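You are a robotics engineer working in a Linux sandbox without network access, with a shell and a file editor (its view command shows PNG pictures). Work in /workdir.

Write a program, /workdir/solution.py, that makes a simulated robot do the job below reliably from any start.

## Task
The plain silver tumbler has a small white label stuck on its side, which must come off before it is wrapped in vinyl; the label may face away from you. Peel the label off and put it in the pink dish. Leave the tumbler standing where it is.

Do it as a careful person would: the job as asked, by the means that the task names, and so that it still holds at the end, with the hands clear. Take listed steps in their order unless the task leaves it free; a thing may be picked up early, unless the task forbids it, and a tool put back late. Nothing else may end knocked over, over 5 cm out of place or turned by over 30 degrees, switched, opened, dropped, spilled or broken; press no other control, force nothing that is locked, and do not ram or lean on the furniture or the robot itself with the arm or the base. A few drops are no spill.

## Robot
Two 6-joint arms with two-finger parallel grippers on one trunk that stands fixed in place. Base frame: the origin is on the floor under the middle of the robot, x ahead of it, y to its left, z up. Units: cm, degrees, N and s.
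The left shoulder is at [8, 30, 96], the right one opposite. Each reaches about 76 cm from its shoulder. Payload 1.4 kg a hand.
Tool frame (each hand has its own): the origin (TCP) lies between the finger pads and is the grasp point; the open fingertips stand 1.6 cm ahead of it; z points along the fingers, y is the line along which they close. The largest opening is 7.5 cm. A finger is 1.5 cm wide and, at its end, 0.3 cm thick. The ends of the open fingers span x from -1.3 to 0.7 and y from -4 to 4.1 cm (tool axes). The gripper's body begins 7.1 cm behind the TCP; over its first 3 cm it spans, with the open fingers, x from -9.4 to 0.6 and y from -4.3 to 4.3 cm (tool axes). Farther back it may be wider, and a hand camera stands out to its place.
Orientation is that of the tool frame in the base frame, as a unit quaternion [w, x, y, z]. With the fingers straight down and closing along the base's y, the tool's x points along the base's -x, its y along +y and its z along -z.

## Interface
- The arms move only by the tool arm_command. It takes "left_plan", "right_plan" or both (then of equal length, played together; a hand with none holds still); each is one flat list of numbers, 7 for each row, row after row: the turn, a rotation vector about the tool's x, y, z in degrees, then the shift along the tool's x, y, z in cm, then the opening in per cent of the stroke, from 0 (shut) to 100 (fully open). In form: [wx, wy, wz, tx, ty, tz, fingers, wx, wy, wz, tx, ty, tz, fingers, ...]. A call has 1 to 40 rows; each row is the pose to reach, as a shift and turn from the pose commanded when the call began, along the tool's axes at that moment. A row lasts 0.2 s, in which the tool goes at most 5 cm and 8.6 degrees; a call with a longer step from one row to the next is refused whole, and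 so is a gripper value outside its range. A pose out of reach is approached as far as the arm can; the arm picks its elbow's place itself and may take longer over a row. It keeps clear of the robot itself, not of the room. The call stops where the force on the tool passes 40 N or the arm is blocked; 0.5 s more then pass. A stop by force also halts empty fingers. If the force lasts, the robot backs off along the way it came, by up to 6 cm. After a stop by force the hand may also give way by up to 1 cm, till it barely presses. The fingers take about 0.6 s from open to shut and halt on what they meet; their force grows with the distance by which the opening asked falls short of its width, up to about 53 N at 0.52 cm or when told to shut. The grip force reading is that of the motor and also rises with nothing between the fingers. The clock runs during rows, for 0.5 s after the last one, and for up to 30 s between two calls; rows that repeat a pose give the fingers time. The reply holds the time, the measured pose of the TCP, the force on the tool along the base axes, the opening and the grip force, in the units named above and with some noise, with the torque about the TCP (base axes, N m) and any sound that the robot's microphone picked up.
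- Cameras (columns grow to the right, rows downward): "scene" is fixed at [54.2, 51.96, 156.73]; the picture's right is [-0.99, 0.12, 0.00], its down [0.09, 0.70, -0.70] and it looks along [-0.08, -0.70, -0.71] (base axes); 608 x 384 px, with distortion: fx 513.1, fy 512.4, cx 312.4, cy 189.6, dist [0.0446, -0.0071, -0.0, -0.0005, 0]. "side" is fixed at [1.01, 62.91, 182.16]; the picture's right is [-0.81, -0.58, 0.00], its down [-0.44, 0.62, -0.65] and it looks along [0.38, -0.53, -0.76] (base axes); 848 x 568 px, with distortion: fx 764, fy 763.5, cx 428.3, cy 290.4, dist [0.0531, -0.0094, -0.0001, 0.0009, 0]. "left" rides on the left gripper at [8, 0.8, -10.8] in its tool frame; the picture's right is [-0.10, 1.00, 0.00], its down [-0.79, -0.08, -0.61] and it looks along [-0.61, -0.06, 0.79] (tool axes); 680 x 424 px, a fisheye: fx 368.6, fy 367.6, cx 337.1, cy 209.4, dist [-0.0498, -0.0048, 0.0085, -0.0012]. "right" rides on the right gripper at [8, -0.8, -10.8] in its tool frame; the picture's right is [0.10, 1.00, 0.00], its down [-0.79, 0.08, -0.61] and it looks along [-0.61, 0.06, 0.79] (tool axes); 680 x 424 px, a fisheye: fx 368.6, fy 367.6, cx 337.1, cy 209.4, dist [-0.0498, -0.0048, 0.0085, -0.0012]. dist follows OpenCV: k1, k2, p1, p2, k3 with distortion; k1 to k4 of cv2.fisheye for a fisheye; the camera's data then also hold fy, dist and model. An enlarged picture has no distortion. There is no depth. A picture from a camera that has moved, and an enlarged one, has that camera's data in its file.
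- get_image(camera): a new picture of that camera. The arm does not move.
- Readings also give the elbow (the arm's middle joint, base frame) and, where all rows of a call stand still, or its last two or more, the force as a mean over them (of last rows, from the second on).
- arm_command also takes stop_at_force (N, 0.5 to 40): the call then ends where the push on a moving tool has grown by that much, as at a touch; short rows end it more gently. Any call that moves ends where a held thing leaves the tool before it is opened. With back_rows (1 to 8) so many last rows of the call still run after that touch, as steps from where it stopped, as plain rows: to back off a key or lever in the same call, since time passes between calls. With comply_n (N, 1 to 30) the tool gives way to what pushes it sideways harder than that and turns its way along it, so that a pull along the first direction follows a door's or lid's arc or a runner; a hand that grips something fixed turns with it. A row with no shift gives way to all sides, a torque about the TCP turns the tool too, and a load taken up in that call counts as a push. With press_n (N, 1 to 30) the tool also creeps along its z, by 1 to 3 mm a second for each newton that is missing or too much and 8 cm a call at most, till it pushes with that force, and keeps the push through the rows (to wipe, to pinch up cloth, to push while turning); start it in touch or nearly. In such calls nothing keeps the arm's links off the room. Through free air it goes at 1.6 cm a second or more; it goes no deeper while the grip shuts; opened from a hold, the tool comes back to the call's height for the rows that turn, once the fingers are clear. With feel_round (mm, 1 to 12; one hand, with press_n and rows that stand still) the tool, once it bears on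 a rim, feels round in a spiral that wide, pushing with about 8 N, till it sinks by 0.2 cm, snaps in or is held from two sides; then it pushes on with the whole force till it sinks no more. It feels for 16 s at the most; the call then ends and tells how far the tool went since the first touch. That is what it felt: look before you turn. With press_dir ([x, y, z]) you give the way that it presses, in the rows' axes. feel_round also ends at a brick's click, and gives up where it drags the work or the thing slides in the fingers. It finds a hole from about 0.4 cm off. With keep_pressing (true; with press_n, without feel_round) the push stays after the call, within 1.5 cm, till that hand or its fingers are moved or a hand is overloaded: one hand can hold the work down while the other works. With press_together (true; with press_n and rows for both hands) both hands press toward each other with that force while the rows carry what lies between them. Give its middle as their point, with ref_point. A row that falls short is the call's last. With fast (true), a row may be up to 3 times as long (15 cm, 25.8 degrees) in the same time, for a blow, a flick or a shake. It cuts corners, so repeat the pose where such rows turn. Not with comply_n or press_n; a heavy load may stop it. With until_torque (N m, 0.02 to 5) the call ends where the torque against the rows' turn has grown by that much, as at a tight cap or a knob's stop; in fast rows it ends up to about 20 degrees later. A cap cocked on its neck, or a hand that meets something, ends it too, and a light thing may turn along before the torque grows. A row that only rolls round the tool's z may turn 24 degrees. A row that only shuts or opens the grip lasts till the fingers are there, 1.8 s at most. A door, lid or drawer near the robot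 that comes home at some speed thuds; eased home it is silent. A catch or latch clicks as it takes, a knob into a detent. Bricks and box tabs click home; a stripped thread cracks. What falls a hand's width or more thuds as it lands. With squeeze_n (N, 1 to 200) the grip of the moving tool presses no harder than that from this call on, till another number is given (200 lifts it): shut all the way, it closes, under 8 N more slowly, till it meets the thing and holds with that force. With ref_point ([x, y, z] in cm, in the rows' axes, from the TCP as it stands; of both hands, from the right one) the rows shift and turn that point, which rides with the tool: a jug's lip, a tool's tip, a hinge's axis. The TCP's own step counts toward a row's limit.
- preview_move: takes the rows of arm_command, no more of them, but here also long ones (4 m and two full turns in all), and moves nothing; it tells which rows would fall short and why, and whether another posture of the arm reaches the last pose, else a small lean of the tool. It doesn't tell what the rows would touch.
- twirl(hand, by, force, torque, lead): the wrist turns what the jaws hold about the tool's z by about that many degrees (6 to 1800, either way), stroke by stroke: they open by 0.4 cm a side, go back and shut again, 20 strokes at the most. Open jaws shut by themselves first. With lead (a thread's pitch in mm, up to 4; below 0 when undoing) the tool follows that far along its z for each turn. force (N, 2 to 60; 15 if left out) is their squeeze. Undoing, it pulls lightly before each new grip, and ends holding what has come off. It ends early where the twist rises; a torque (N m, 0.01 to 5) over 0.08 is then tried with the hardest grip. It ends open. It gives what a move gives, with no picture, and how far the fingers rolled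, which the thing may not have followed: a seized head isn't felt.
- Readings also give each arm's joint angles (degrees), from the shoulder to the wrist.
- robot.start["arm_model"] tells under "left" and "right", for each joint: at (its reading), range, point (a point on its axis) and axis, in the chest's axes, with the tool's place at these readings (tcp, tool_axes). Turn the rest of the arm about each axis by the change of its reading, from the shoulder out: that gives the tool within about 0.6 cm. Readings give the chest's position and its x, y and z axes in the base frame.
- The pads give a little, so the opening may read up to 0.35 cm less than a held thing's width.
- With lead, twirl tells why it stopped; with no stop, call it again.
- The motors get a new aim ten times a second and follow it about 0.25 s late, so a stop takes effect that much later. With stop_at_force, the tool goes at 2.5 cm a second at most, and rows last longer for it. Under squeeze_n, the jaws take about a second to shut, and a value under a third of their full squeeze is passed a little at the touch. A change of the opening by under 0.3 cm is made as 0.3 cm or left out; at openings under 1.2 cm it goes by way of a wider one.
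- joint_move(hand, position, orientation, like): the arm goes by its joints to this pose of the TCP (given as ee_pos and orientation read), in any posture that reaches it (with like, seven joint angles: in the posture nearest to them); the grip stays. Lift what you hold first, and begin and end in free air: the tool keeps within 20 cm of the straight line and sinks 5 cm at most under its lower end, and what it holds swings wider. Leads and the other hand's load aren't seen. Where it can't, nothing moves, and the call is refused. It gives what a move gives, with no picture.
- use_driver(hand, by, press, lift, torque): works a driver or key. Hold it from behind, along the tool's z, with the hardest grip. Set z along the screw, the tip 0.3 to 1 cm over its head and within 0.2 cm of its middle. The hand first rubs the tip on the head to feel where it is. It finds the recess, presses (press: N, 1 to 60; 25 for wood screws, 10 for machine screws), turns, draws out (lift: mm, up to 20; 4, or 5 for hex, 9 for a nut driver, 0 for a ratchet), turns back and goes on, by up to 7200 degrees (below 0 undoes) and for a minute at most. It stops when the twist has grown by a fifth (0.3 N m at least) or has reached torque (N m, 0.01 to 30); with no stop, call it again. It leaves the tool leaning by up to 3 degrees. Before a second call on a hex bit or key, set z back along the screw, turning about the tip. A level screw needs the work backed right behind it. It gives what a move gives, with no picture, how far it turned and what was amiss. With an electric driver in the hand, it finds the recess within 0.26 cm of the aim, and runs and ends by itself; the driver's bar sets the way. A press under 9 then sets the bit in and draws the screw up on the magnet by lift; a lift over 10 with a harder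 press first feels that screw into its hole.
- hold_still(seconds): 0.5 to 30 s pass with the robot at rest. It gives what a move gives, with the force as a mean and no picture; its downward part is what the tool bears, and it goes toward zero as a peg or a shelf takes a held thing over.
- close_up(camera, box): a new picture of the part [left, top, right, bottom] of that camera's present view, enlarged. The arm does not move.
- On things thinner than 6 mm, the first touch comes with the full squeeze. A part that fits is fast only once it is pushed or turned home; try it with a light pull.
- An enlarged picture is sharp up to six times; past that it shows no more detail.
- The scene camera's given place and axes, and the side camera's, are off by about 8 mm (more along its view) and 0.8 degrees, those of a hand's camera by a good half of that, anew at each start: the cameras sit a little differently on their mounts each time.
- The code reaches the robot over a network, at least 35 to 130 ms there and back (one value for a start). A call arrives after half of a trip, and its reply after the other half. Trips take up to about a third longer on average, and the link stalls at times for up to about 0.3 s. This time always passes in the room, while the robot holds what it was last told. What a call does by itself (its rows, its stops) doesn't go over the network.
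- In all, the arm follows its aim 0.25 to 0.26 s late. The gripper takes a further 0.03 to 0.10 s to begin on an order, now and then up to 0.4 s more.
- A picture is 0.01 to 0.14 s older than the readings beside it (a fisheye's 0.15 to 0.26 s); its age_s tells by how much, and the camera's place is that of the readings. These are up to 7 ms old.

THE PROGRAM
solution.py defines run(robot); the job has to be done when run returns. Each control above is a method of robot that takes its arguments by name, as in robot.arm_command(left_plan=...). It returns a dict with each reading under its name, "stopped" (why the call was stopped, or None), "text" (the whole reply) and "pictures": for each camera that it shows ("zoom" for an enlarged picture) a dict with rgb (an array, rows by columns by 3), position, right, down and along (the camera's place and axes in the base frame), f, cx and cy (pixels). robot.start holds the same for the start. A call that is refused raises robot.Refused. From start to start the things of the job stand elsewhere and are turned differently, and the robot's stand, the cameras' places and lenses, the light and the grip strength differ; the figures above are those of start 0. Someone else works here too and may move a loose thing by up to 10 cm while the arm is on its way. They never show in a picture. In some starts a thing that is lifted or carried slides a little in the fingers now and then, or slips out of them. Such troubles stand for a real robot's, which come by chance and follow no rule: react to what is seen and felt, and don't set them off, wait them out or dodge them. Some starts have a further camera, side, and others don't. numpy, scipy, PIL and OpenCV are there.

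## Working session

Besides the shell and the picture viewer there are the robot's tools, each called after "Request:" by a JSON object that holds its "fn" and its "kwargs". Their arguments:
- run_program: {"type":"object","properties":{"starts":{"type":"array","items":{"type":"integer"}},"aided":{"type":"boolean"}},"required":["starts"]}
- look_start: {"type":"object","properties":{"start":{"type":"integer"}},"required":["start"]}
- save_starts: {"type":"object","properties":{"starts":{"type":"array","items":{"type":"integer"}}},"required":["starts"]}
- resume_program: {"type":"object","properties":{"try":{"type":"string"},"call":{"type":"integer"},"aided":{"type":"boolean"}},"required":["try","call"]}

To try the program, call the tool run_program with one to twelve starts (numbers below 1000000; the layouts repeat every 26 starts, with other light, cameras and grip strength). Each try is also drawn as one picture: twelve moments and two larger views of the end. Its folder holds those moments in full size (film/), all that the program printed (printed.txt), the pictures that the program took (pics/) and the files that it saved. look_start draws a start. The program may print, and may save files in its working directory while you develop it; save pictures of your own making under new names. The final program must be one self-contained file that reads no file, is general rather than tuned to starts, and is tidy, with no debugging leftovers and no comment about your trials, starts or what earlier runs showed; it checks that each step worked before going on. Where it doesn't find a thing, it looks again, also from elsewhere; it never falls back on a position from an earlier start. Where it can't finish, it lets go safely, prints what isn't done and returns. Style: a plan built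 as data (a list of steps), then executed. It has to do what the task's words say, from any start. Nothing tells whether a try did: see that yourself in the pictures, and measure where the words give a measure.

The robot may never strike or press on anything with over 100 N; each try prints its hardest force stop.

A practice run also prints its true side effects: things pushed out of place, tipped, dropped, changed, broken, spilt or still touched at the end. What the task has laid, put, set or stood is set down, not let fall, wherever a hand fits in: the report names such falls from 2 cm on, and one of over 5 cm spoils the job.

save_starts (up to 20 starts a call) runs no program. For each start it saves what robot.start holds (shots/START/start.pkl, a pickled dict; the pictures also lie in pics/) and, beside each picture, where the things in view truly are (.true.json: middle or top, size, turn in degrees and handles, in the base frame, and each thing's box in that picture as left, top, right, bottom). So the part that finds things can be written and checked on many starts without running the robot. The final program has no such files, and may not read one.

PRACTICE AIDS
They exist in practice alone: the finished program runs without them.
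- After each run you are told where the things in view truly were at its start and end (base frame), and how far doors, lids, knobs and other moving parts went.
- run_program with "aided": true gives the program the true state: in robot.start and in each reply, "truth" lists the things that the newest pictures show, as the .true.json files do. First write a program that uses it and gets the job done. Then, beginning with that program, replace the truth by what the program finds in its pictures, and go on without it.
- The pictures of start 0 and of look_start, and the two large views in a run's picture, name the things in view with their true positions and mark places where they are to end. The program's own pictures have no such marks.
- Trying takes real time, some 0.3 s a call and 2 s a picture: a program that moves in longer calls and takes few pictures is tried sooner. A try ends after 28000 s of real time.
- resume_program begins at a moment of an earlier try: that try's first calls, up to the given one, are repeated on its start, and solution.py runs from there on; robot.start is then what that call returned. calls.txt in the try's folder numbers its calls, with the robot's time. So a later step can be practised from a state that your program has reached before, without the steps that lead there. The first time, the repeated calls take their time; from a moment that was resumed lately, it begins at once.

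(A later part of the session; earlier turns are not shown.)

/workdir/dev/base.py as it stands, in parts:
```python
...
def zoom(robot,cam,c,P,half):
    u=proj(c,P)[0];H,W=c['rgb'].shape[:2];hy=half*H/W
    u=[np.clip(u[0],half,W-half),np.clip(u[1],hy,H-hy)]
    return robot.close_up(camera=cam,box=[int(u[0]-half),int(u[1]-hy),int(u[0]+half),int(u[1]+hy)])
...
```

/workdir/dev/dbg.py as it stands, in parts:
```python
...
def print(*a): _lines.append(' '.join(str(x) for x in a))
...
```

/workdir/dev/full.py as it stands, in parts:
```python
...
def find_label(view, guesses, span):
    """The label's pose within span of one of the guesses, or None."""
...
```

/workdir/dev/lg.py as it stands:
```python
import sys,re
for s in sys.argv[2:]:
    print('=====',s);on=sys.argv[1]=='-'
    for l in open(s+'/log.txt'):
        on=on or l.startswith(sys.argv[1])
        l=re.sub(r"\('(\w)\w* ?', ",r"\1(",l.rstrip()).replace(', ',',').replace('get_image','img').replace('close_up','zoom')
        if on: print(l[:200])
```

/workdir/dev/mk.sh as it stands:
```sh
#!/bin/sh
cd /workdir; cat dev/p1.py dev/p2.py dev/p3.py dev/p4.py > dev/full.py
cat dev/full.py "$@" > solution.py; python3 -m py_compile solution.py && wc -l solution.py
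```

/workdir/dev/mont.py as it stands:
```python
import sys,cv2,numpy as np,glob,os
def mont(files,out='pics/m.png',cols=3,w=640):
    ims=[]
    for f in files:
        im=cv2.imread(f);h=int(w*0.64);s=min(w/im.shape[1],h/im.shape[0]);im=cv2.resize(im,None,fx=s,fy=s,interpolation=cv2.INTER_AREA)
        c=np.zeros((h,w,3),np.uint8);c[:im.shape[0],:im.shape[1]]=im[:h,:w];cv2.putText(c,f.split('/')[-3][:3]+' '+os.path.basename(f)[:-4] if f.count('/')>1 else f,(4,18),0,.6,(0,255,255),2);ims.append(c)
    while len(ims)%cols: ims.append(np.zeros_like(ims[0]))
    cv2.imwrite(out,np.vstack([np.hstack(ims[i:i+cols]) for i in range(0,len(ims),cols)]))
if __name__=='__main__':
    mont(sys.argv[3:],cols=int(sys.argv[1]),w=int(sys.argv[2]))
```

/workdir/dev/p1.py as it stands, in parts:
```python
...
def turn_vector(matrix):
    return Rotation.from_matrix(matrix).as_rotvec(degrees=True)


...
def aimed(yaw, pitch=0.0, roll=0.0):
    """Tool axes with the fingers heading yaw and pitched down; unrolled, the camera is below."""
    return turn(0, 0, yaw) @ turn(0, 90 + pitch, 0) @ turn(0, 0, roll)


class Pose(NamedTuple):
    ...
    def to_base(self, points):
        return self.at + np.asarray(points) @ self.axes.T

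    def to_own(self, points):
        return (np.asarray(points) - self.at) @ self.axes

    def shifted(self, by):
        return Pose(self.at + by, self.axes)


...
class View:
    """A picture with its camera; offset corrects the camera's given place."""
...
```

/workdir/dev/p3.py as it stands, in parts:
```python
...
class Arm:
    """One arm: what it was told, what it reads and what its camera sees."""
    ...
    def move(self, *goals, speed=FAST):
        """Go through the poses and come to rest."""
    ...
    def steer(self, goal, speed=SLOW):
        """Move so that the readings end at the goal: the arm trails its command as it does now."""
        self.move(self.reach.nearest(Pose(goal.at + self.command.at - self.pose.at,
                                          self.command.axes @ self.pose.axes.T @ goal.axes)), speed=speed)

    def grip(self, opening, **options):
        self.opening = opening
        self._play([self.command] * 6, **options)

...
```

```bash
cd /workdir && for s in 14 23 5; do python3 dev/lg.py 'set the' runs/015_start$s | tail -n +9 | cut -c1-170; done;  python3 dev/lg.py 'set the' runs/015_start6 | sed -n 9,22p | cut -c1-170; python3 dev/lg.py 'set it' runs/015_start2; python3 dev/mont.py 4 450 $(ls runs/015_start14/pics/*zoom.png | tail -1) runs/015_start23/pics/*_right.png $(ls runs/015_start2/pics/*_right.png | tail -3)
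```

```text
  #14 t=17.0 right [71.56,3.49,94.69] w=4.54
  #15 zoom [s([73.3,5.0,95.0],-90.0,90),s([79.7,-12.1,81.5],161.0,0),b([77.0,5.0,90.2],-180.0,0)]
     label-tip [0.84 0.72 2.27] rot [10.41 11.7   0.31] at [75.29  5.06 94.67] spare 3.4 lean (-7,-12)
  #16 t=19.0 right [73.17,3.68,94.28] w=4.54
  #17 zoom [s([73.3,5.0,95.0],-90.0,90),s([79.7,-12.1,81.5],161.0,0),b([77.0,5.0,90.2],-180.0,0)]
     label-tip [0.16 0.78 0.4 ] rot [11.01 14.13  0.04] at [74.96  4.88 94.48] spare 2.0 lean (-7,-12)
  #18 t=21.2 right [73.91,3.91,94.17] w=4.54
  #19 zoom [s([73.3,5.0,95.0],-90.0,90),s([79.7,-12.1,81.5],161.0,0),b([77.0,5.0,90.2],-180.0,0)]
     label-tip [-0.15  0.67 -0.42] rot [10.99 14.73 -0.28] at [74.87  4.81 94.47] spare 1.2 lean (-7,-12)
pinch the label
  #20 t=25.9 right [73.94,3.91,94.1] w=0.0
failed: the fingers hold no label (opening 0.0 cm)
  #14 t=15.7 right [69.24,4.64,95.65] w=3.27
  #15 zoom [s([73.3,5.0,95.0],-90.0,90),s([71.3,-24.0,81.5],16.0,0),b([77.0,5.0,90.2],-180.0,0)]
     label-tip [0.45 0.11 2.48] rot [ 1.6   5.36 -0.36] at [73.35  4.87 95.43] spare 3.3 lean (-5,-2)
  #16 t=17.7 right [70.9,4.72,95.46] w=3.27
  #17 zoom [s([73.3,5.0,95.0],-90.0,90),s([71.3,-24.0,81.5],16.0,0),b([77.0,5.0,90.2],-180.0,0)]
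     label-tip [0.15 0.05 0.86] rot [ 1.6   5.31 -0.48] at [73.37  4.84 95.41] spare 2.0 lean (-5,-2)
  #18 t=20.0 right [72.31,4.73,95.4] w=3.27
  #19 zoom [s([73.4,5.0,95.0],-90.0,90),s([71.3,-24.0,81.5],16.0,0),b([77.1,5.0,90.3],-180.0,0)]
     label-tip [-0.09  0.06 -0.44] rot [ 1.33  5.28 -0.24] at [73.46  4.83 95.49] spare 0.9 lean (-5,-2)
pinch the label
  #20 t=23.1 right [72.36,4.71,95.38] w=1.57
peel it off
  #21 t=26.9 right [69.59,4.44,93.29] w=1.57
  #22 t=30.1 right [63.59,4.54,93.58] w=1.57
carry it to the dish
  #23 img [s([65.1,4.4,93.3],-89.0,87),s([71.3,-24.0,81.5],16.0,0),b([77.1,4.9,90.2],-179.0,0)]
  #24 img [s([65.1,4.4,93.3],-89.0,87),s([71.3,-24.0,81.5],16.0,0),b([77.1,4.9,90.2],-179.0,0)]
  #25 t=35.9 right [60.52,-22.54,96.6] w=1.57
  #26 img [s([61.1,-22.0,95.1],-154.0,32),s([71.3,-24.0,81.5],16.0,0),b([77.1,4.9,90.2],-179.0,0)]
     dish [ 71.61 -24.11  79.69] tilt [-0.5  -0.56  0.  ] tip in dish [-10.1    1.63  15.68] plan [0.  0.7 1.5] z [ 0.54  0.07 -0.84] x [-0.34  0.93 -0.14] spare 5.5
  #27 t=38.4 right [63.94,-23.64,93.58] w=0.0 stopped in row 6 (right hand): the held thing left the tool; the commanded pose is now the measured one
failed: stopped in row 6 (right hand): the held thing left the tool; the commanded pose is now the measured one
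  #14 t=16.0 right [66.18,0.11,96.06] w=3.06
  #15 zoom [s([68.3,0.0,95.0],-90.0,90),s([60.4,-5.5,81.5],-87.0,0),b([72.0,0.0,90.2],-180.0,0)]
     label-tip [ 1.51 -0.29  2.08] rot [-1.33 -0.84  1.74] at [69.92 -0.28 94.62] spare 7.7 lean (4,0)
  #16 t=18.2 right [67.49,-0.4,94.81] w=3.06
  #17 zoom [s([68.3,0.0,95.0],-90.0,90),s([60.4,-5.5,81.5],-87.0,0),b([72.0,0.0,90.2],-180.0,0)]
     label-tip [0.07 0.2  0.85] rot [-1.77 -0.42  1.88] at [69.94 -0.2  94.72] spare 7.0 lean (4,0)
  #18 t=20.5 right [68.88,0.02,95.25] w=3.06
  #19 zoom [s([68.9,0.3,95.2],-92.0,88),s([60.4,-5.5,81.5],-87.0,0),b([72.4,0.2,90.4],178.0,2)]
     label-tip [ 0.48 -0.01 -0.28] rot [0.07 5.65 0.54] at [70.23 -0.03 94.73] spare 5.7 lean (4,0)
pinch the label
  #20 t=23.5 right [68.99,0.03,95.27] w=1.57
peel it off
  #21 t=27.2 right [66.28,-0.4,93.26] w=1.57
  #22 t=30.6 right [60.36,-0.21,93.81] w=1.57
carry it to the dish
  #23 img [s([60.7,-0.3,93.6],-91.0,85),s([60.4,-5.5,81.5],-87.0,0),b([72.1,0.1,90.2],179.0,0)]
  #24 img [s([60.7,-0.3,93.6],-91.0,85),s([60.4,-5.5,81.5],-87.0,0),b([72.1,0.1,90.2],179.0,0)]
  #25 t=37.3 right [55.36,-7.23,98.94] w=0.0 stopped in row 23 (right hand): the held thing left the tool; the commanded pose is now the measured one
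failed: stopped in row 23 (right hand): the held thing left the tool; the commanded pose is now the measured one
  #14 t=15.6 left [71.44,11.33,93.88] w=4.5
  #15 zoom [s([73.3,10.0,95.0],-90.0,90),s([64.3,2.1,81.5],-26.0,0),b([77.0,10.0,90.2],-180.0,0)]
     label-tip [ 0.42 -1.06  2.4 ] rot [-11.59  11.64  -0.73] at [75.2   9.56 94.18] spare 7.2 lean (-7,12)
  #16 t=17.6 left [72.88,10.76,93.88] w=4.5
  #17 zoom [s([73.3,10.0,95.0],-90.0,90),s([64.3,2.1,81.5],-26.0,0),b([77.0,10.0,90.2],-180.0,0)]
     label-tip [-0.01 -0.88  0.9 ] rot [-11.89  11.8   -0.43] at [75.14  9.44 94.29] spare 8.1 lean (-7,12)
  #18 t=19.9 left [74.2,10.43,94.2] w=4.5
  #19 zoom [s([73.7,9.9,95.2],-89.0,89),s([64.3,2.1,81.5],-26.0,0),b([77.3,9.9,90.3],-179.0,1)]
     label-tip [ 0.09 -0.76 -0.43] rot [-11.69  15.75  -0.27] at [75.23  9.47 94.24] spare 6.8 lean (-7,12)
pinch the label
  #20 t=23.8 left [74.2,10.44,94.11] w=1.59
peel it off
  #21 t=27.6 left [71.36,10.36,92.51] w=1.59
  #22 t=31.0 left [65.46,10.2,93.09] w=1.59
===== runs/015_start2
set it down
  #31 t=45.0 right [73.98,-13.66,84.95] w=1.56
  #32 img [s([74.7,-13.8,84.6],-102.0,61),s([77.4,-12.9,81.5],147.0,0),b([72.0,5.0,90.2],-180.0,0)]
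failed: the dish is not where it was
```

View /workdir/pics/m.png

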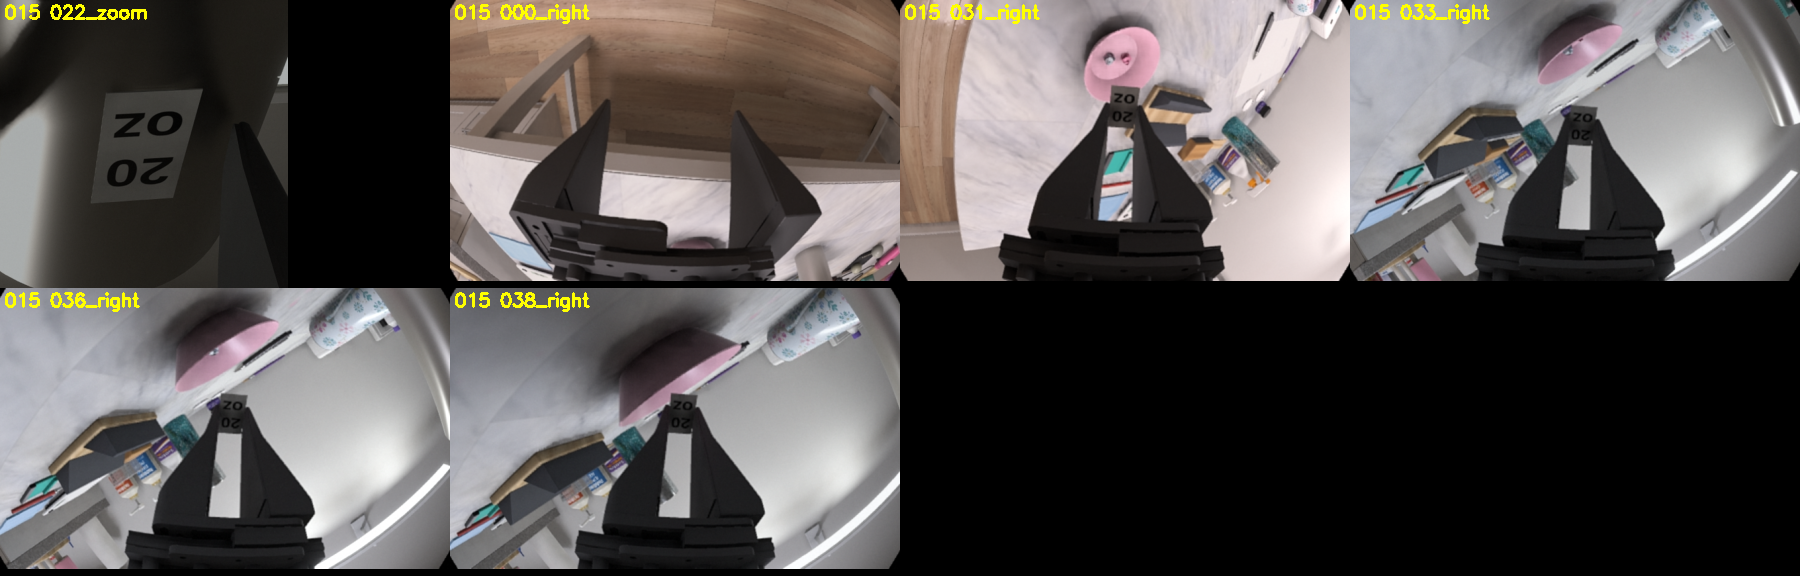

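```bash
cd /workdir && cat > dev/x1.py <<'E'

np.set_printoptions(precision=2, suppress=True, linewidth=200)
def run(robot):
    box=[262,120,376,234]
    for i in range(6):
        robot.close_up(camera='right',box=box)
        r=robot.hold_still(seconds=5);print(r['t'],r['right_grip_width'],r['right_grip_force'],r['stopped'])
E
dev/mk.sh dev/x1.py
```

```text
851 solution.py
```

Request:
{"fn": "resume_program", "kwargs": {"try": "runs/015_start5", "call": 22}}

```text
start 5: the program ran to its end; ended at 64 s after 12 calls; force stops 0; side effects: size label is still touched; picture: runs/016_start5/film.png
truly, at the start (base frame, cm): size label middle [68.3, 0.0, 95.0], turned -90.0 degrees; scrap dish middle [60.4, -5.5, 81.5], turned -87.0 degrees; vinyl wad middle [60.5, -7.0, 81.1], turned -87.0 degrees; vinyl wad middle [60.4, -4.4, 81.0], turned -87.0 degrees; resin ball middle [80.2, 37.9, 82.3], turned -90.0 degrees; blank tumbler middle [72.0, 0.0, 90.2], turned -180.0 degrees
truly, at the end (base frame, cm): size label middle [60.6, -0.2, 93.8], turned -91.0 degrees; scrap dish middle [60.4, -5.5, 81.5], turned -87.0 degrees; vinyl wad middle [60.4, -4.4, 81.0], turned -87.0 degrees; blank tumbler middle [72.1, 0.1, 90.2], turned 179.0 degrees; vinyl wad middle [60.5, -7.0, 81.1], turned -87.0 degrees; vinyl overhang middle [84.2, 10.1, 83.6], its own corners [[83.7, 10.2, 80.0], [83.7, 10.2, 80.0], [84.6, 9.9, 80.0], [84.6, 9.9, 80.0]], 39% lying open; long vinyl strip middle [90.3, 4.9, 81.2], its own corners [[94.4, 2.1, 82.6], [85.0, 8.5, 80.2], [85.4, 8.9, 80.1], [94.5, 2.1, 82.1]], 100% lying open; snowflake tumbler middle [93.8, 6.3, 83.7], turned -111.0 degrees; resin ball middle [80.2, 37.9, 82.3], turned -90.0 degrees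; weeding pen button middle [98.4, -5.3, 80.6], slid to -0.0 (shut 0.0, open 0.5); weeding pen middle [100.9, -11.5, 80.7], turned 21.0 degrees
truly, parts that move: weeding pen button slides from 0 (shut) to 5 (open) mm: -0 at the start, -0 to -0 on the way, -0 at the end
36.2 1.57 5.8 None
41.8 1.57 5.8 None
47.4 1.57 5.8 None
53.0 1.57 5.3 None
58.6 1.57 5.5 None
64.2 1.57 5.3 None
```

```bash
cd /workdir && P=runs/016_start5/pics; python3 - <<'E'
import cv2,glob,numpy as np
f=sorted(glob.glob('/workdir/runs/016_start5/pics/*zoom.png'))[-6:]
a,b=[cv2.imread(x) for x in (f[0],f[-1])]
g=lambda im:(255*(im/255.)**.55).astype(np.uint8)
d=np.clip(128+4*(a.astype(int)-b),0,255).astype(np.uint8)
cv2.imwrite('/workdir/pics/m.png',np.hstack([g(a),g(b),d]))
E
```

```text
(no output)
```

View /workdir/pics/m.png

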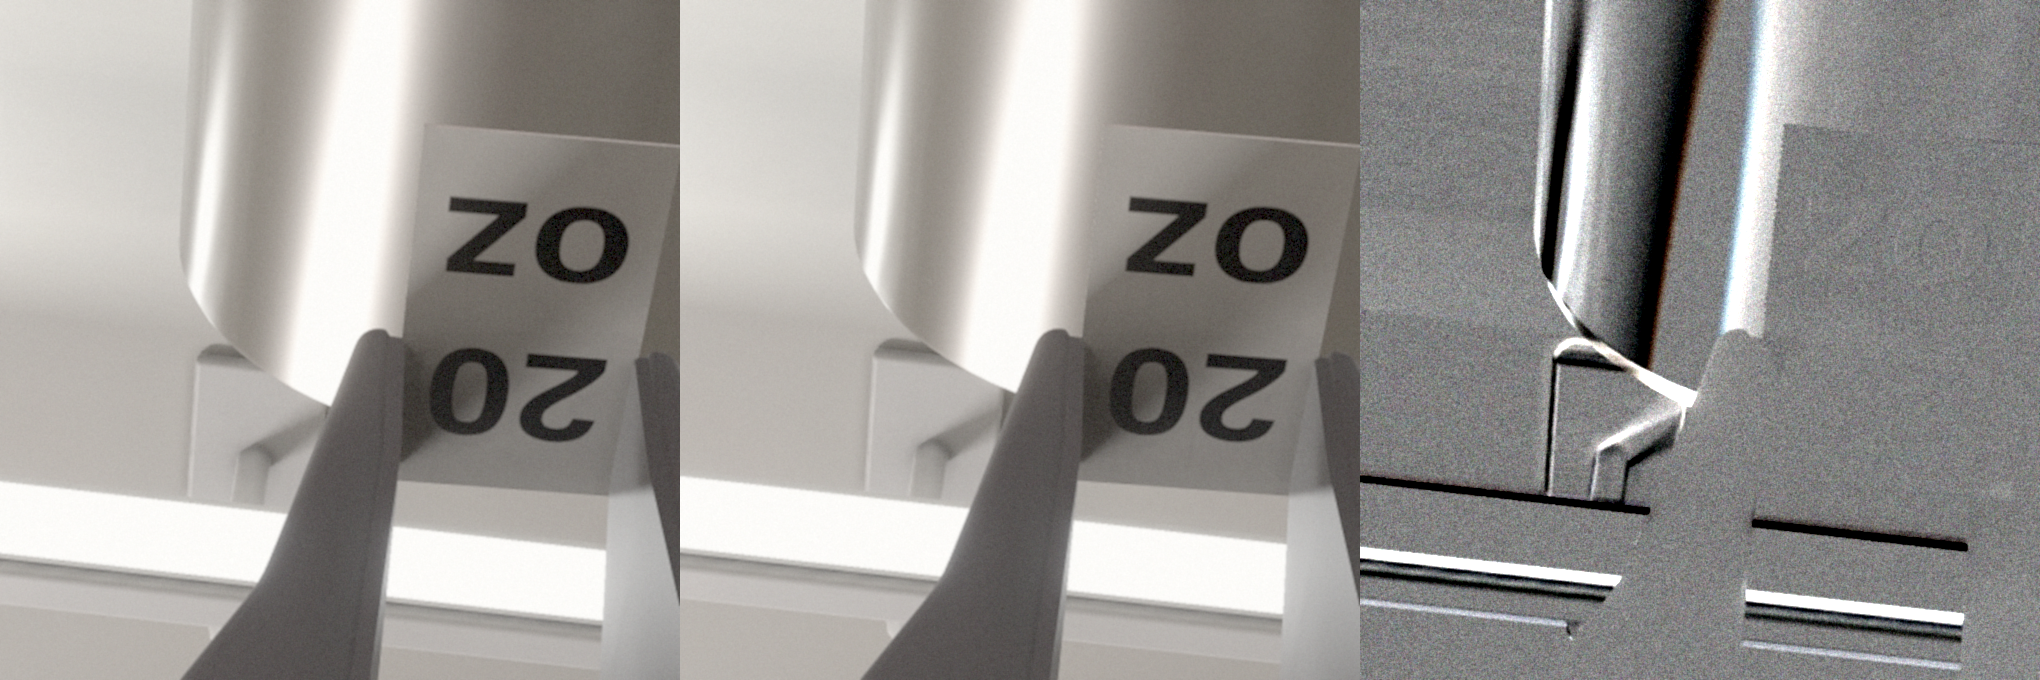

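```bash
cd /workdir && cat > dev/x1.py <<'E'

np.set_printoptions(precision=2, suppress=True, linewidth=200)
def run(robot):
    box=[290,120,404,234]
    def z(): return robot.close_up(camera='right',box=box)['pictures']['zoom']
    z()
    for i in range(8):
        s=-1 if i%2==0 else 1
        rows=[[0,0,0,-s*-.4*k,s*1.6*k,0,0] for k in range(1,11)];rows+=rows[-1:]*2
        r=robot.arm_command(right_plan=np.ravel(rows).tolist());print(r['t'],r['right_ee_pos'],r['right_grip_width'],r['right_grip_force'],r['stopped'])
        z()
        if r['stopped']:break
E
dev/mk.sh dev/x1.py
```

```text
856 solution.py
```

Request:
{"fn": "resume_program", "kwargs": {"try": "runs/015_start5", "call": 22}}

```text
start 5: the program ran to its end; ended at 55 s after 17 calls; force stops 0; side effects: size label is still touched; picture: runs/017_start5/film.png
truly, at the start (base frame, cm): size label middle [68.3, 0.0, 95.0], turned -90.0 degrees; scrap dish middle [60.4, -5.5, 81.5], turned -87.0 degrees; vinyl wad middle [60.5, -7.0, 81.1], turned -87.0 degrees; vinyl wad middle [60.4, -4.4, 81.0], turned -87.0 degrees; resin ball middle [80.2, 37.9, 82.3], turned -90.0 degrees; blank tumbler middle [72.0, 0.0, 90.2], turned -180.0 degrees
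truly, at the end (base frame, cm): size label middle [60.5, -0.2, 94.9], turned -92.0 degrees; scrap dish middle [60.4, -5.5, 81.5], turned -87.0 degrees; blank tumbler middle [72.1, 0.1, 90.2], turned 179.0 degrees; vinyl wad middle [60.4, -4.4, 81.0], turned -87.0 degrees; vinyl wad middle [60.5, -7.0, 81.1], turned -87.0 degrees; vinyl overhang middle [84.2, 10.1, 83.6], its own corners [[83.7, 10.2, 80.0], [83.7, 10.2, 80.0], [84.6, 9.9, 80.0], [84.6, 9.9, 80.0]], 39% lying open; long vinyl strip middle [90.3, 4.9, 81.2], its own corners [[94.4, 2.1, 82.6], [85.0, 8.5, 80.2], [85.4, 8.9, 80.1], [94.5, 2.1, 82.1]], 100% lying open; snowflake tumbler middle [93.8, 6.3, 83.7], turned -111.0 degrees; resin ball middle [80.2, 37.9, 82.3], turned -90.0 degrees; weeding pen button middle [98.4, -5.3, 80.6], slid to -0.0 (shut 0.0, open 0.5)
truly, parts that move: weeding pen button slides from 0 (shut) to 5 (open) mm: -0 at the start, -0 to -0 on the way, -0 at the end
33.6 [60.41, -15.72, 99.57] 1.57 5.8 None
36.6 [60.34, -0.16, 95.17] 1.57 5.0 None
39.6 [60.27, -15.84, 99.62] 1.57 5.4 None
42.6 [60.14, -0.27, 95.4] 1.57 5.3 None
45.6 [60.26, -15.71, 99.65] 1.57 6.0 None
48.6 [60.1, -0.3, 95.51] 1.57 5.0 None
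51.7 [60.26, -15.73, 99.45] 1.57 5.4 None
54.7 [60.11, -0.15, 95.29] 1.57 5.2 None
```

```bash
cd /workdir && python3 dev/mont.py 5 380 $(ls runs/017_start5/pics/*zoom.png | tail -9)
```

```text
(no output)
```

View /workdir/pics/m.png

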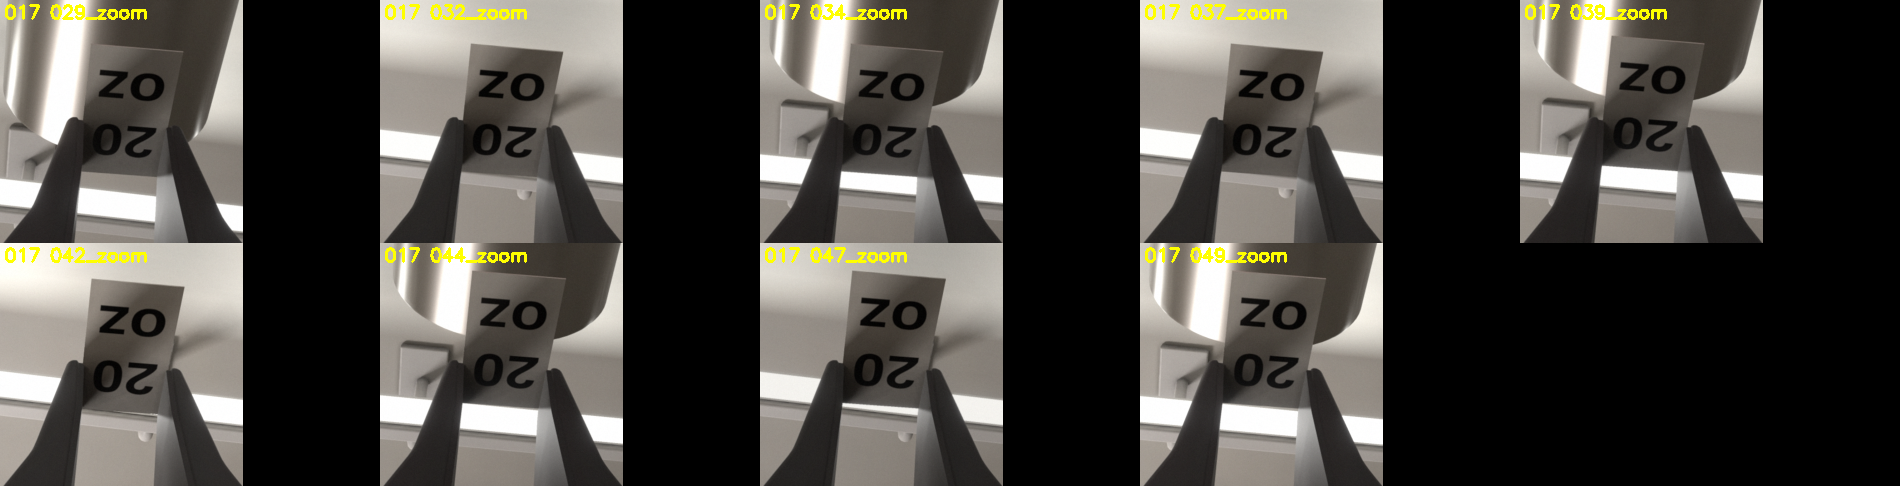

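```bash
cd /workdir && cat > dev/x1.py <<'E'

np.set_printoptions(precision=2, suppress=True, linewidth=200)
def run(robot):
    box=[270,90,424,244]
    a=Arm(robot,'right');a.opening=0
    def z(tag):
        r=robot.close_up(camera='right',box=box);T={t['name']:t for t in r['truth']};l=T.get('size label',{});b=T.get('blank tumbler',{})
        print(tag,a.pose.at,a.width,l.get('centre'),l.get('tilt'),b.get('centre'),b.get('tilt'));return np.array(l['centre'])
    a.move(a.command.shifted([0,0,6.]),speed=5)
    for x in (63,65.5,67.6):
        l=z(x);a.steer(a.pose.shifted(np.array([x,0.1,101.0])-l))
    z('at rim')
    a.grip(0,squeeze_n=1)
    for i in range(5):
        a.move(a.command.shifted([.5,0,0]));z(i)
    a.grip(0,squeeze_n=3)
    a.move(a.command.shifted([0,0,3]));a.move(a.command.shifted([-6,0,0]));z('back')
E
dev/mk.sh dev/x1.py
```

```text
861 solution.py
```

Request:
{"fn": "resume_program", "kwargs": {"try": "runs/015_start5", "call": 22, "aided": true}}

```text
start 5: the program ran to its end; ended at 56 s after 23 calls; force stops 0; side effects: size label is still touched; picture: runs/018_start5/film.png
truly, at the start (base frame, cm): size label middle [68.3, 0.0, 95.0], turned -90.0 degrees; scrap dish middle [60.4, -5.5, 81.5], turned -87.0 degrees; vinyl wad middle [60.5, -7.0, 81.1], turned -87.0 degrees; vinyl wad middle [60.4, -4.4, 81.0], turned -87.0 degrees; resin ball middle [80.2, 37.9, 82.3], turned -90.0 degrees; blank tumbler middle [72.0, 0.0, 90.2], turned -180.0 degrees
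truly, at the end (base frame, cm): size label middle [64.8, 0.0, 102.3], turned -91.0 degrees; scrap dish middle [60.4, -5.5, 81.5], turned -87.0 degrees; blank tumbler middle [72.1, 0.1, 90.3], turned 179.0 degrees; vinyl wad middle [60.4, -4.4, 81.0], turned -87.0 degrees; vinyl wad middle [60.5, -7.0, 81.1], turned -87.0 degrees; vinyl overhang middle [84.2, 10.1, 83.6], its own corners [[83.7, 10.2, 80.0], [83.7, 10.2, 80.0], [84.6, 9.9, 80.0], [84.6, 9.9, 80.0]], 39% lying open; snowflake tumbler middle [93.8, 6.3, 83.7], turned -111.0 degrees; long vinyl strip middle [90.3, 4.9, 81.2], its own corners [[94.4, 2.1, 82.6], [85.0, 8.5, 80.2], [85.4, 8.9, 80.1], [94.5, 2.1, 82.1]], 100% lying open; resin ball middle [80.2, 37.9, 82.3], turned -90.0 degrees; weeding pen button middle [98.4, -5.3, 80.6], slid to -0.0 (shut 0.0, open 0.5); weeding pen middle [100.9, -11.5, 80.7], turned 21.0 degrees
truly, parts that move: weeding pen button slides from 0 (shut) to 5 (open) mm: -0 at the start, -0 to -0 on the way, -0 at the end
63 [60.08 -0.32 99.53] 1.57 [60.4, -0.4, 99.3] 85 [72.1, 0.1, 90.2] 0
65.5 [ 62.31   0.22 102.96] 1.57 [62.5, 0.4, 102.8] 87 [72.1, 0.1, 90.2] 0
67.6 [ 65.39  -0.11 101.3 ] 1.57 [65.6, 0.2, 101.1] 87 [72.1, 0.1, 90.2] 0
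at rim [ 67.34  -0.21 101.27] 1.57 [67.6, 0.1, 101.1] 87 [72.1, 0.1, 90.2] 0
0 [ 67.95  -0.14 101.15] 1.57 [68.2, 0.2, 101.0] 86 [72.1, 0.1, 90.2] 0
1 [ 68.34  -0.09 101.31] 1.57 [68.6, 0.2, 101.2] 86 [72.1, 0.1, 90.3] 0
2 [ 68.84  -0.02 101.47] 1.57 [69.1, 0.3, 101.3] 87 [72.4, 0.1, 90.3] 2
3 [ 69.38   0.07 101.35] 1.57 [69.6, 0.4, 101.2] 87 [72.7, 0.2, 90.4] 3
4 [ 69.94   0.05 101.41] 1.57 [70.2, 0.4, 101.2] 87 [73.0, 0.2, 90.5] 5
back [ 64.38  -0.1  102.59] 1.57 [64.8, 0.0, 102.3] 85 [72.1, 0.1, 90.3] 0
```

```bash
cd /workdir && cat > dev/x1.py <<'E'

np.set_printoptions(precision=2, suppress=True, linewidth=200)
def run(robot):
    box=[260,110,434,284]
    a=Arm(robot,'right');a.opening=0
    def z(tag):
        r=robot.close_up(camera='right',box=box);T={t['name']:t for t in r['truth']};l=T.get('size label',{})
        print(tag,a.pose.at,a.width,l.get('centre'),l.get('tilt'))
    z('start')
    a.move(Pose(np.array([62,-12,97.]),aimed(15,-8,95)),speed=8);a.move(Pose(np.array([62,-12,99.]),aimed(15,-25,95)),speed=8);z('rolled')
    try: a.grip(2.0)
    except Failed as e: print(e)
    z('open')
    try: a.grip(0)
    except Failed as e: print(e)
    z('shut')
    a.move(Pose(np.array([58,-20,92.]),aimed(10,55,0)),speed=8);z('down')
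    a.grip(1.5);z('rel')
E
dev/mk.sh dev/x1.py
```

```text
862 solution.py
```

Request:
{"fn": "resume_program", "kwargs": {"try": "runs/015_start23", "call": 22, "aided": true}}

```text
start 23: the program ran to its end; ended at 50 s after 12 calls; force stops 0; side effects: size label is still touched; size label does not stay where it was left; picture: runs/019_start23/film.png
truly, at the start (base frame, cm): size label middle [73.3, 5.0, 95.0], turned -90.0 degrees; scrap dish middle [71.3, -24.0, 81.5], turned 16.0 degrees; vinyl wad middle [70.2, -24.2, 81.0], turned 16.0 degrees; vinyl wad middle [72.7, -23.6, 81.1], turned 16.0 degrees; blank tumbler middle [77.0, 5.0, 90.2], turned -180.0 degrees
truly, at the end (base frame, cm): size label middle [57.1, -20.6, 92.8], turned 8.0 degrees; scrap dish middle [71.3, -24.0, 81.5], turned 16.0 degrees; vinyl wad middle [70.2, -24.2, 81.0], turned 16.0 degrees; vinyl wad middle [72.7, -23.6, 81.1], turned 16.0 degrees; blank tumbler middle [77.1, 4.9, 90.2], turned -179.0 degrees; tumbler cradle middle [89.5, -32.0, 82.1], turned -90.0 degrees; vinyl squeegee middle [84.0, -45.1, 80.5], turned -82.0 degrees
truly, parts that move: weeding pen button slides from 0 (shut) to 5 (open) mm: -0 at the start, -0 to -0 on the way, -0 at the end
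start [63.58  4.52 93.58] 1.57 [65.1, 4.4, 93.3] 87
rolled [ 61.72 -11.89  98.94] 1.57 [63.0, -11.0, 99.2] 105
open [ 61.72 -11.89  98.97] 1.97 [62.2, -11.3, 98.0] 164
shut [ 61.74 -11.91  98.98] 0.0 [61.9, -11.5, 98.9] 164
down [ 56.92 -20.34  93.1 ] 0.0 [56.8, -20.5, 92.8] 89
rel [ 56.92 -20.41  93.14] 1.51 [57.1, -20.6, 92.8] 75
```

```bash
cd /workdir && python3 dev/mont.py 3 500 $(ls runs/019_start23/pics/*zoom.png | tail -6)
```

```text
(no output)
```

View /workdir/pics/m.png

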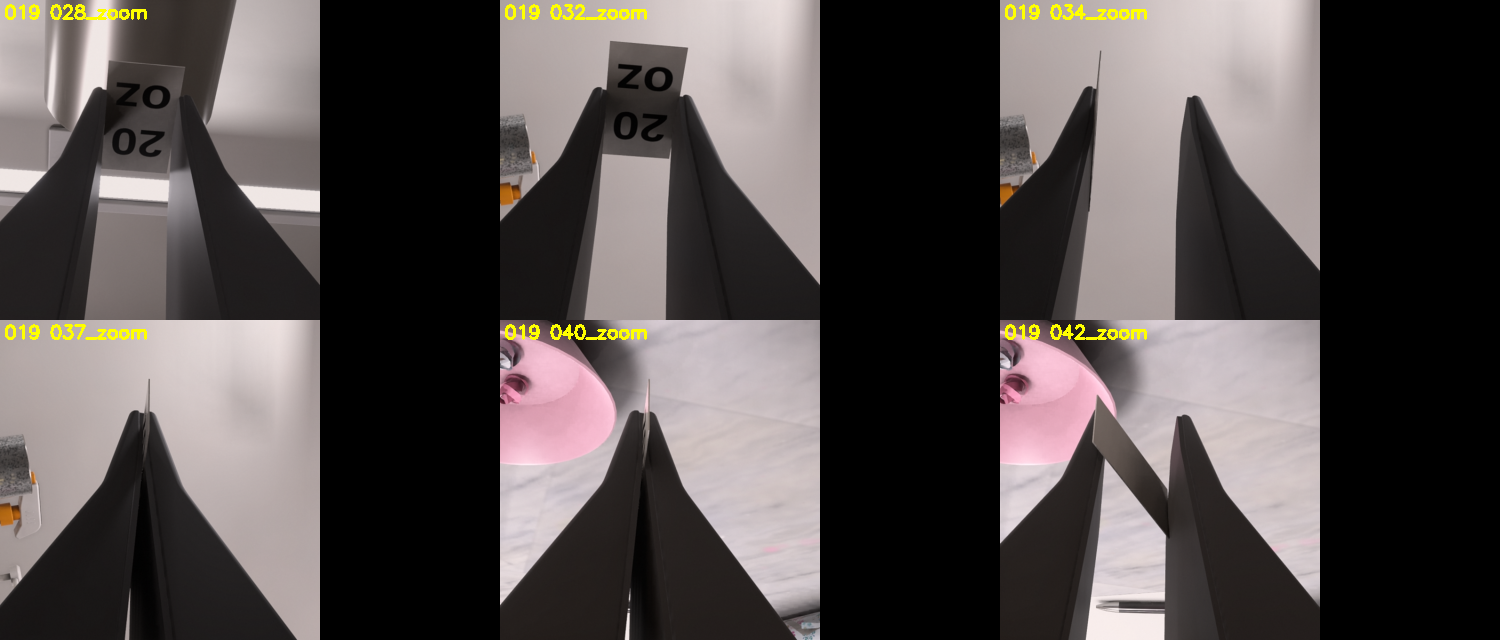

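```bash
cd /workdir && cat runs/019_start23/calls.txt | tail -14; cat > dev/x1.py <<'E'

np.set_printoptions(precision=2, suppress=True, linewidth=200)
def run(robot):
    box=[240,90,454,304]
    a=Arm(robot,'right');a.opening=0
    def z(tag):
        r=robot.close_up(camera='right',box=box);T={t['name']:t for t in r['truth']};l=T.get('size label',{})
        print(tag,a.pose.at,a.width,l.get('centre'),l.get('tilt'))
    for w in (0.6,2.4,4):
        a.grip(w);z(w)
E
dev/mk.sh dev/x1.py
```

```text
21 26.9 s arm_command
22 30.1 s arm_command
23 30.1 s close_up
24 35.3 s arm_command
25 36.5 s arm_command
26 36.6 s close_up
27 38.5 s arm_command
28 38.6 s close_up
29 41.1 s arm_command
30 41.2 s close_up
31 47.2 s arm_command
32 47.2 s close_up
33 49.6 s arm_command
34 49.7 s close_up
854 solution.py
```

Request:
{"fn": "resume_program", "kwargs": {"try": "runs/019_start23", "call": 32, "aided": true}}

```text
start 23: the program ran to its end; ended at 55 s after 6 calls; force stops 0; side effects: size label is still touched; picture: runs/020_start23/film.png
truly, at the start (base frame, cm): size label middle [73.3, 5.0, 95.0], turned -90.0 degrees; scrap dish middle [71.3, -24.0, 81.5], turned 16.0 degrees; vinyl wad middle [70.2, -24.2, 81.0], turned 16.0 degrees; vinyl wad middle [72.7, -23.6, 81.1], turned 16.0 degrees; blank tumbler middle [77.0, 5.0, 90.2], turned -180.0 degrees
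truly, at the end (base frame, cm): size label middle [56.7, -18.5, 92.8], turned -5.0 degrees; scrap dish middle [71.3, -24.0, 81.5], turned 16.0 degrees; vinyl wad middle [70.2, -24.2, 81.0], turned 16.0 degrees; vinyl wad middle [72.7, -23.6, 81.1], turned 16.0 degrees; blank tumbler middle [77.1, 4.9, 90.2], turned -179.0 degrees; tumbler cradle middle [89.5, -32.0, 82.1], turned -90.0 degrees; vinyl squeegee middle [84.0, -45.1, 80.5], turned -82.0 degrees
truly, parts that move: weeding pen button slides from 0 (shut) to 5 (open) mm: -0 at the start, -0 to -0 on the way, -0 at the end
0.6 [ 56.94 -20.41  93.15] 0.59 [56.9, -20.2, 92.9] 85
2.4 [ 56.94 -20.41  93.15] 2.4 [56.8, -19.3, 92.8] 85
4 [ 56.94 -20.41  93.15] 4.0 [56.7, -18.5, 92.8] 85
```

```bash
cd /workdir && cat > dev/x1.py <<'E'

np.set_printoptions(precision=2, suppress=True, linewidth=200)
def run(robot):
    a=Arm(robot,'right');a.opening=0
    cam=Pose(np.array([8,-.8,-10.8]),np.column_stack([[.1,1,0],[-.79,.08,-.61],[-.61,.06,.79]]))
    def z(tag):
        r=robot.close_up(camera='right',box=[270,100,424,254]);v=View(r['pictures']['zoom'])
        l=find_label(v,[Pose(a.pose.to_base([0.2,0,1.5]),a.pose.axes)],1.2);T={t['name']:t for t in r['truth']}
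        print(tag,a.width,T['size label']['tilt'],*((a.pose.to_own(l.at),turn_vector(a.pose.axes.T@l.axes)) if l else ()))
    z('start')
    a.move(Pose(np.array([60,-8,95.]),aimed(15,-10,0)),speed=8);z('up')
    a.move(Pose(np.array([60,-10,95.]),aimed(15,-10,90)),speed=8);z('rolled')
    for p in (-10,-10,-10,0,0,0,8,8,8,16,16,16,25,25,25):
        try:
            a.move(Pose(np.array([60,-25,92.]),aimed(5,p,90)),Pose(np.array([60,-10,95.]),aimed(15,p,90)),speed=9);z(p)
        except Failed as e: print(p,e);break
E
dev/mk.sh dev/x1.py
```

```text
860 solution.py
```

Request:
{"fn": "resume_program", "kwargs": {"try": "runs/015_start23", "call": 22, "aided": true}}

```text
start 23: the program ran to its end; ended at 92 s after 30 calls; force stops 0; side effects: size label was dropped, not set down; size label was let fall 12 cm into its place; picture: runs/021_start23/film.png
truly, at the start (base frame, cm): size label middle [73.3, 5.0, 95.0], turned -90.0 degrees; scrap dish middle [71.3, -24.0, 81.5], turned 16.0 degrees; vinyl wad middle [70.2, -24.2, 81.0], turned 16.0 degrees; vinyl wad middle [72.7, -23.6, 81.1], turned 16.0 degrees; blank tumbler middle [77.0, 5.0, 90.2], turned -180.0 degrees
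truly, at the end (base frame, cm): size label middle [62.2, -26.5, 80.0], turned 149.0 degrees; scrap dish middle [71.3, -24.0, 81.5], turned 16.0 degrees; vinyl wad middle [70.2, -24.2, 81.0], turned 16.0 degrees; vinyl wad middle [72.7, -23.6, 81.1], turned 16.0 degrees; vinyl squeegee middle [84.0, -45.1, 80.5], turned -82.0 degrees; tumbler cradle middle [89.5, -32.0, 82.1], turned -90.0 degrees; blank tumbler middle [77.1, 4.9, 90.2], turned -179.0 degrees; paint brush middle [89.5, -53.0, 80.4], turned -2.0 degrees
truly, parts that move: weeding pen button slides from 0 (shut) to 5 (open) mm: -0 at the start, -0 to -0 on the way, -0 at the end
start 1.57 87 [ 0.29 -0.01  1.7 ] [0.83 4.41 0.31]
up 1.57 94 [ 0.38 -0.05  1.58] [-0.44  5.28 -0.03]
rolled 1.57 100 [ 0.22 -0.11  1.64] [0.26 4.33 0.28]
-10 1.57 100 [ 0.32 -0.12  1.54] [0.53 5.39 0.12]
-10 1.57 99 [ 0.15 -0.13  1.77] [0.34 3.56 0.45]
-10 1.57 98 [ 0.26 -0.14  1.61] [0.15 4.72 0.26]
0 1.57 88 [ 0.15 -0.08  1.78] [0.55 3.48 0.33]
0 1.57 88 [ 0.12 -0.07  1.87] [-0.15  3.17  0.62]
0 1.57 88 [ 0.18 -0.08  1.8 ] [0.   3.75 0.6 ]
8 1.57 80 [ 0.11 -0.07  1.96] [-0.1   2.34  0.56]
8 1.57 80 [ 0.12 -0.07  1.88] [0.9  2.85 0.69]
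8 1.57 80 [ 0.33 -0.09  1.54] [0.66 5.34 0.1 ]
16 1.57 72 [ 0.22 -0.05  1.72] [0.99 4.18 0.64]
16 1.57 73 [ 0.15 -0.08  1.86] [0.37 3.55 0.68]
16 1.57 73 [ 0.17 -0.06  1.82] [-0.28  3.71  0.41]
25 stopped in row 10 (right hand): the held thing left the tool; the commanded pose is now the measured one
```

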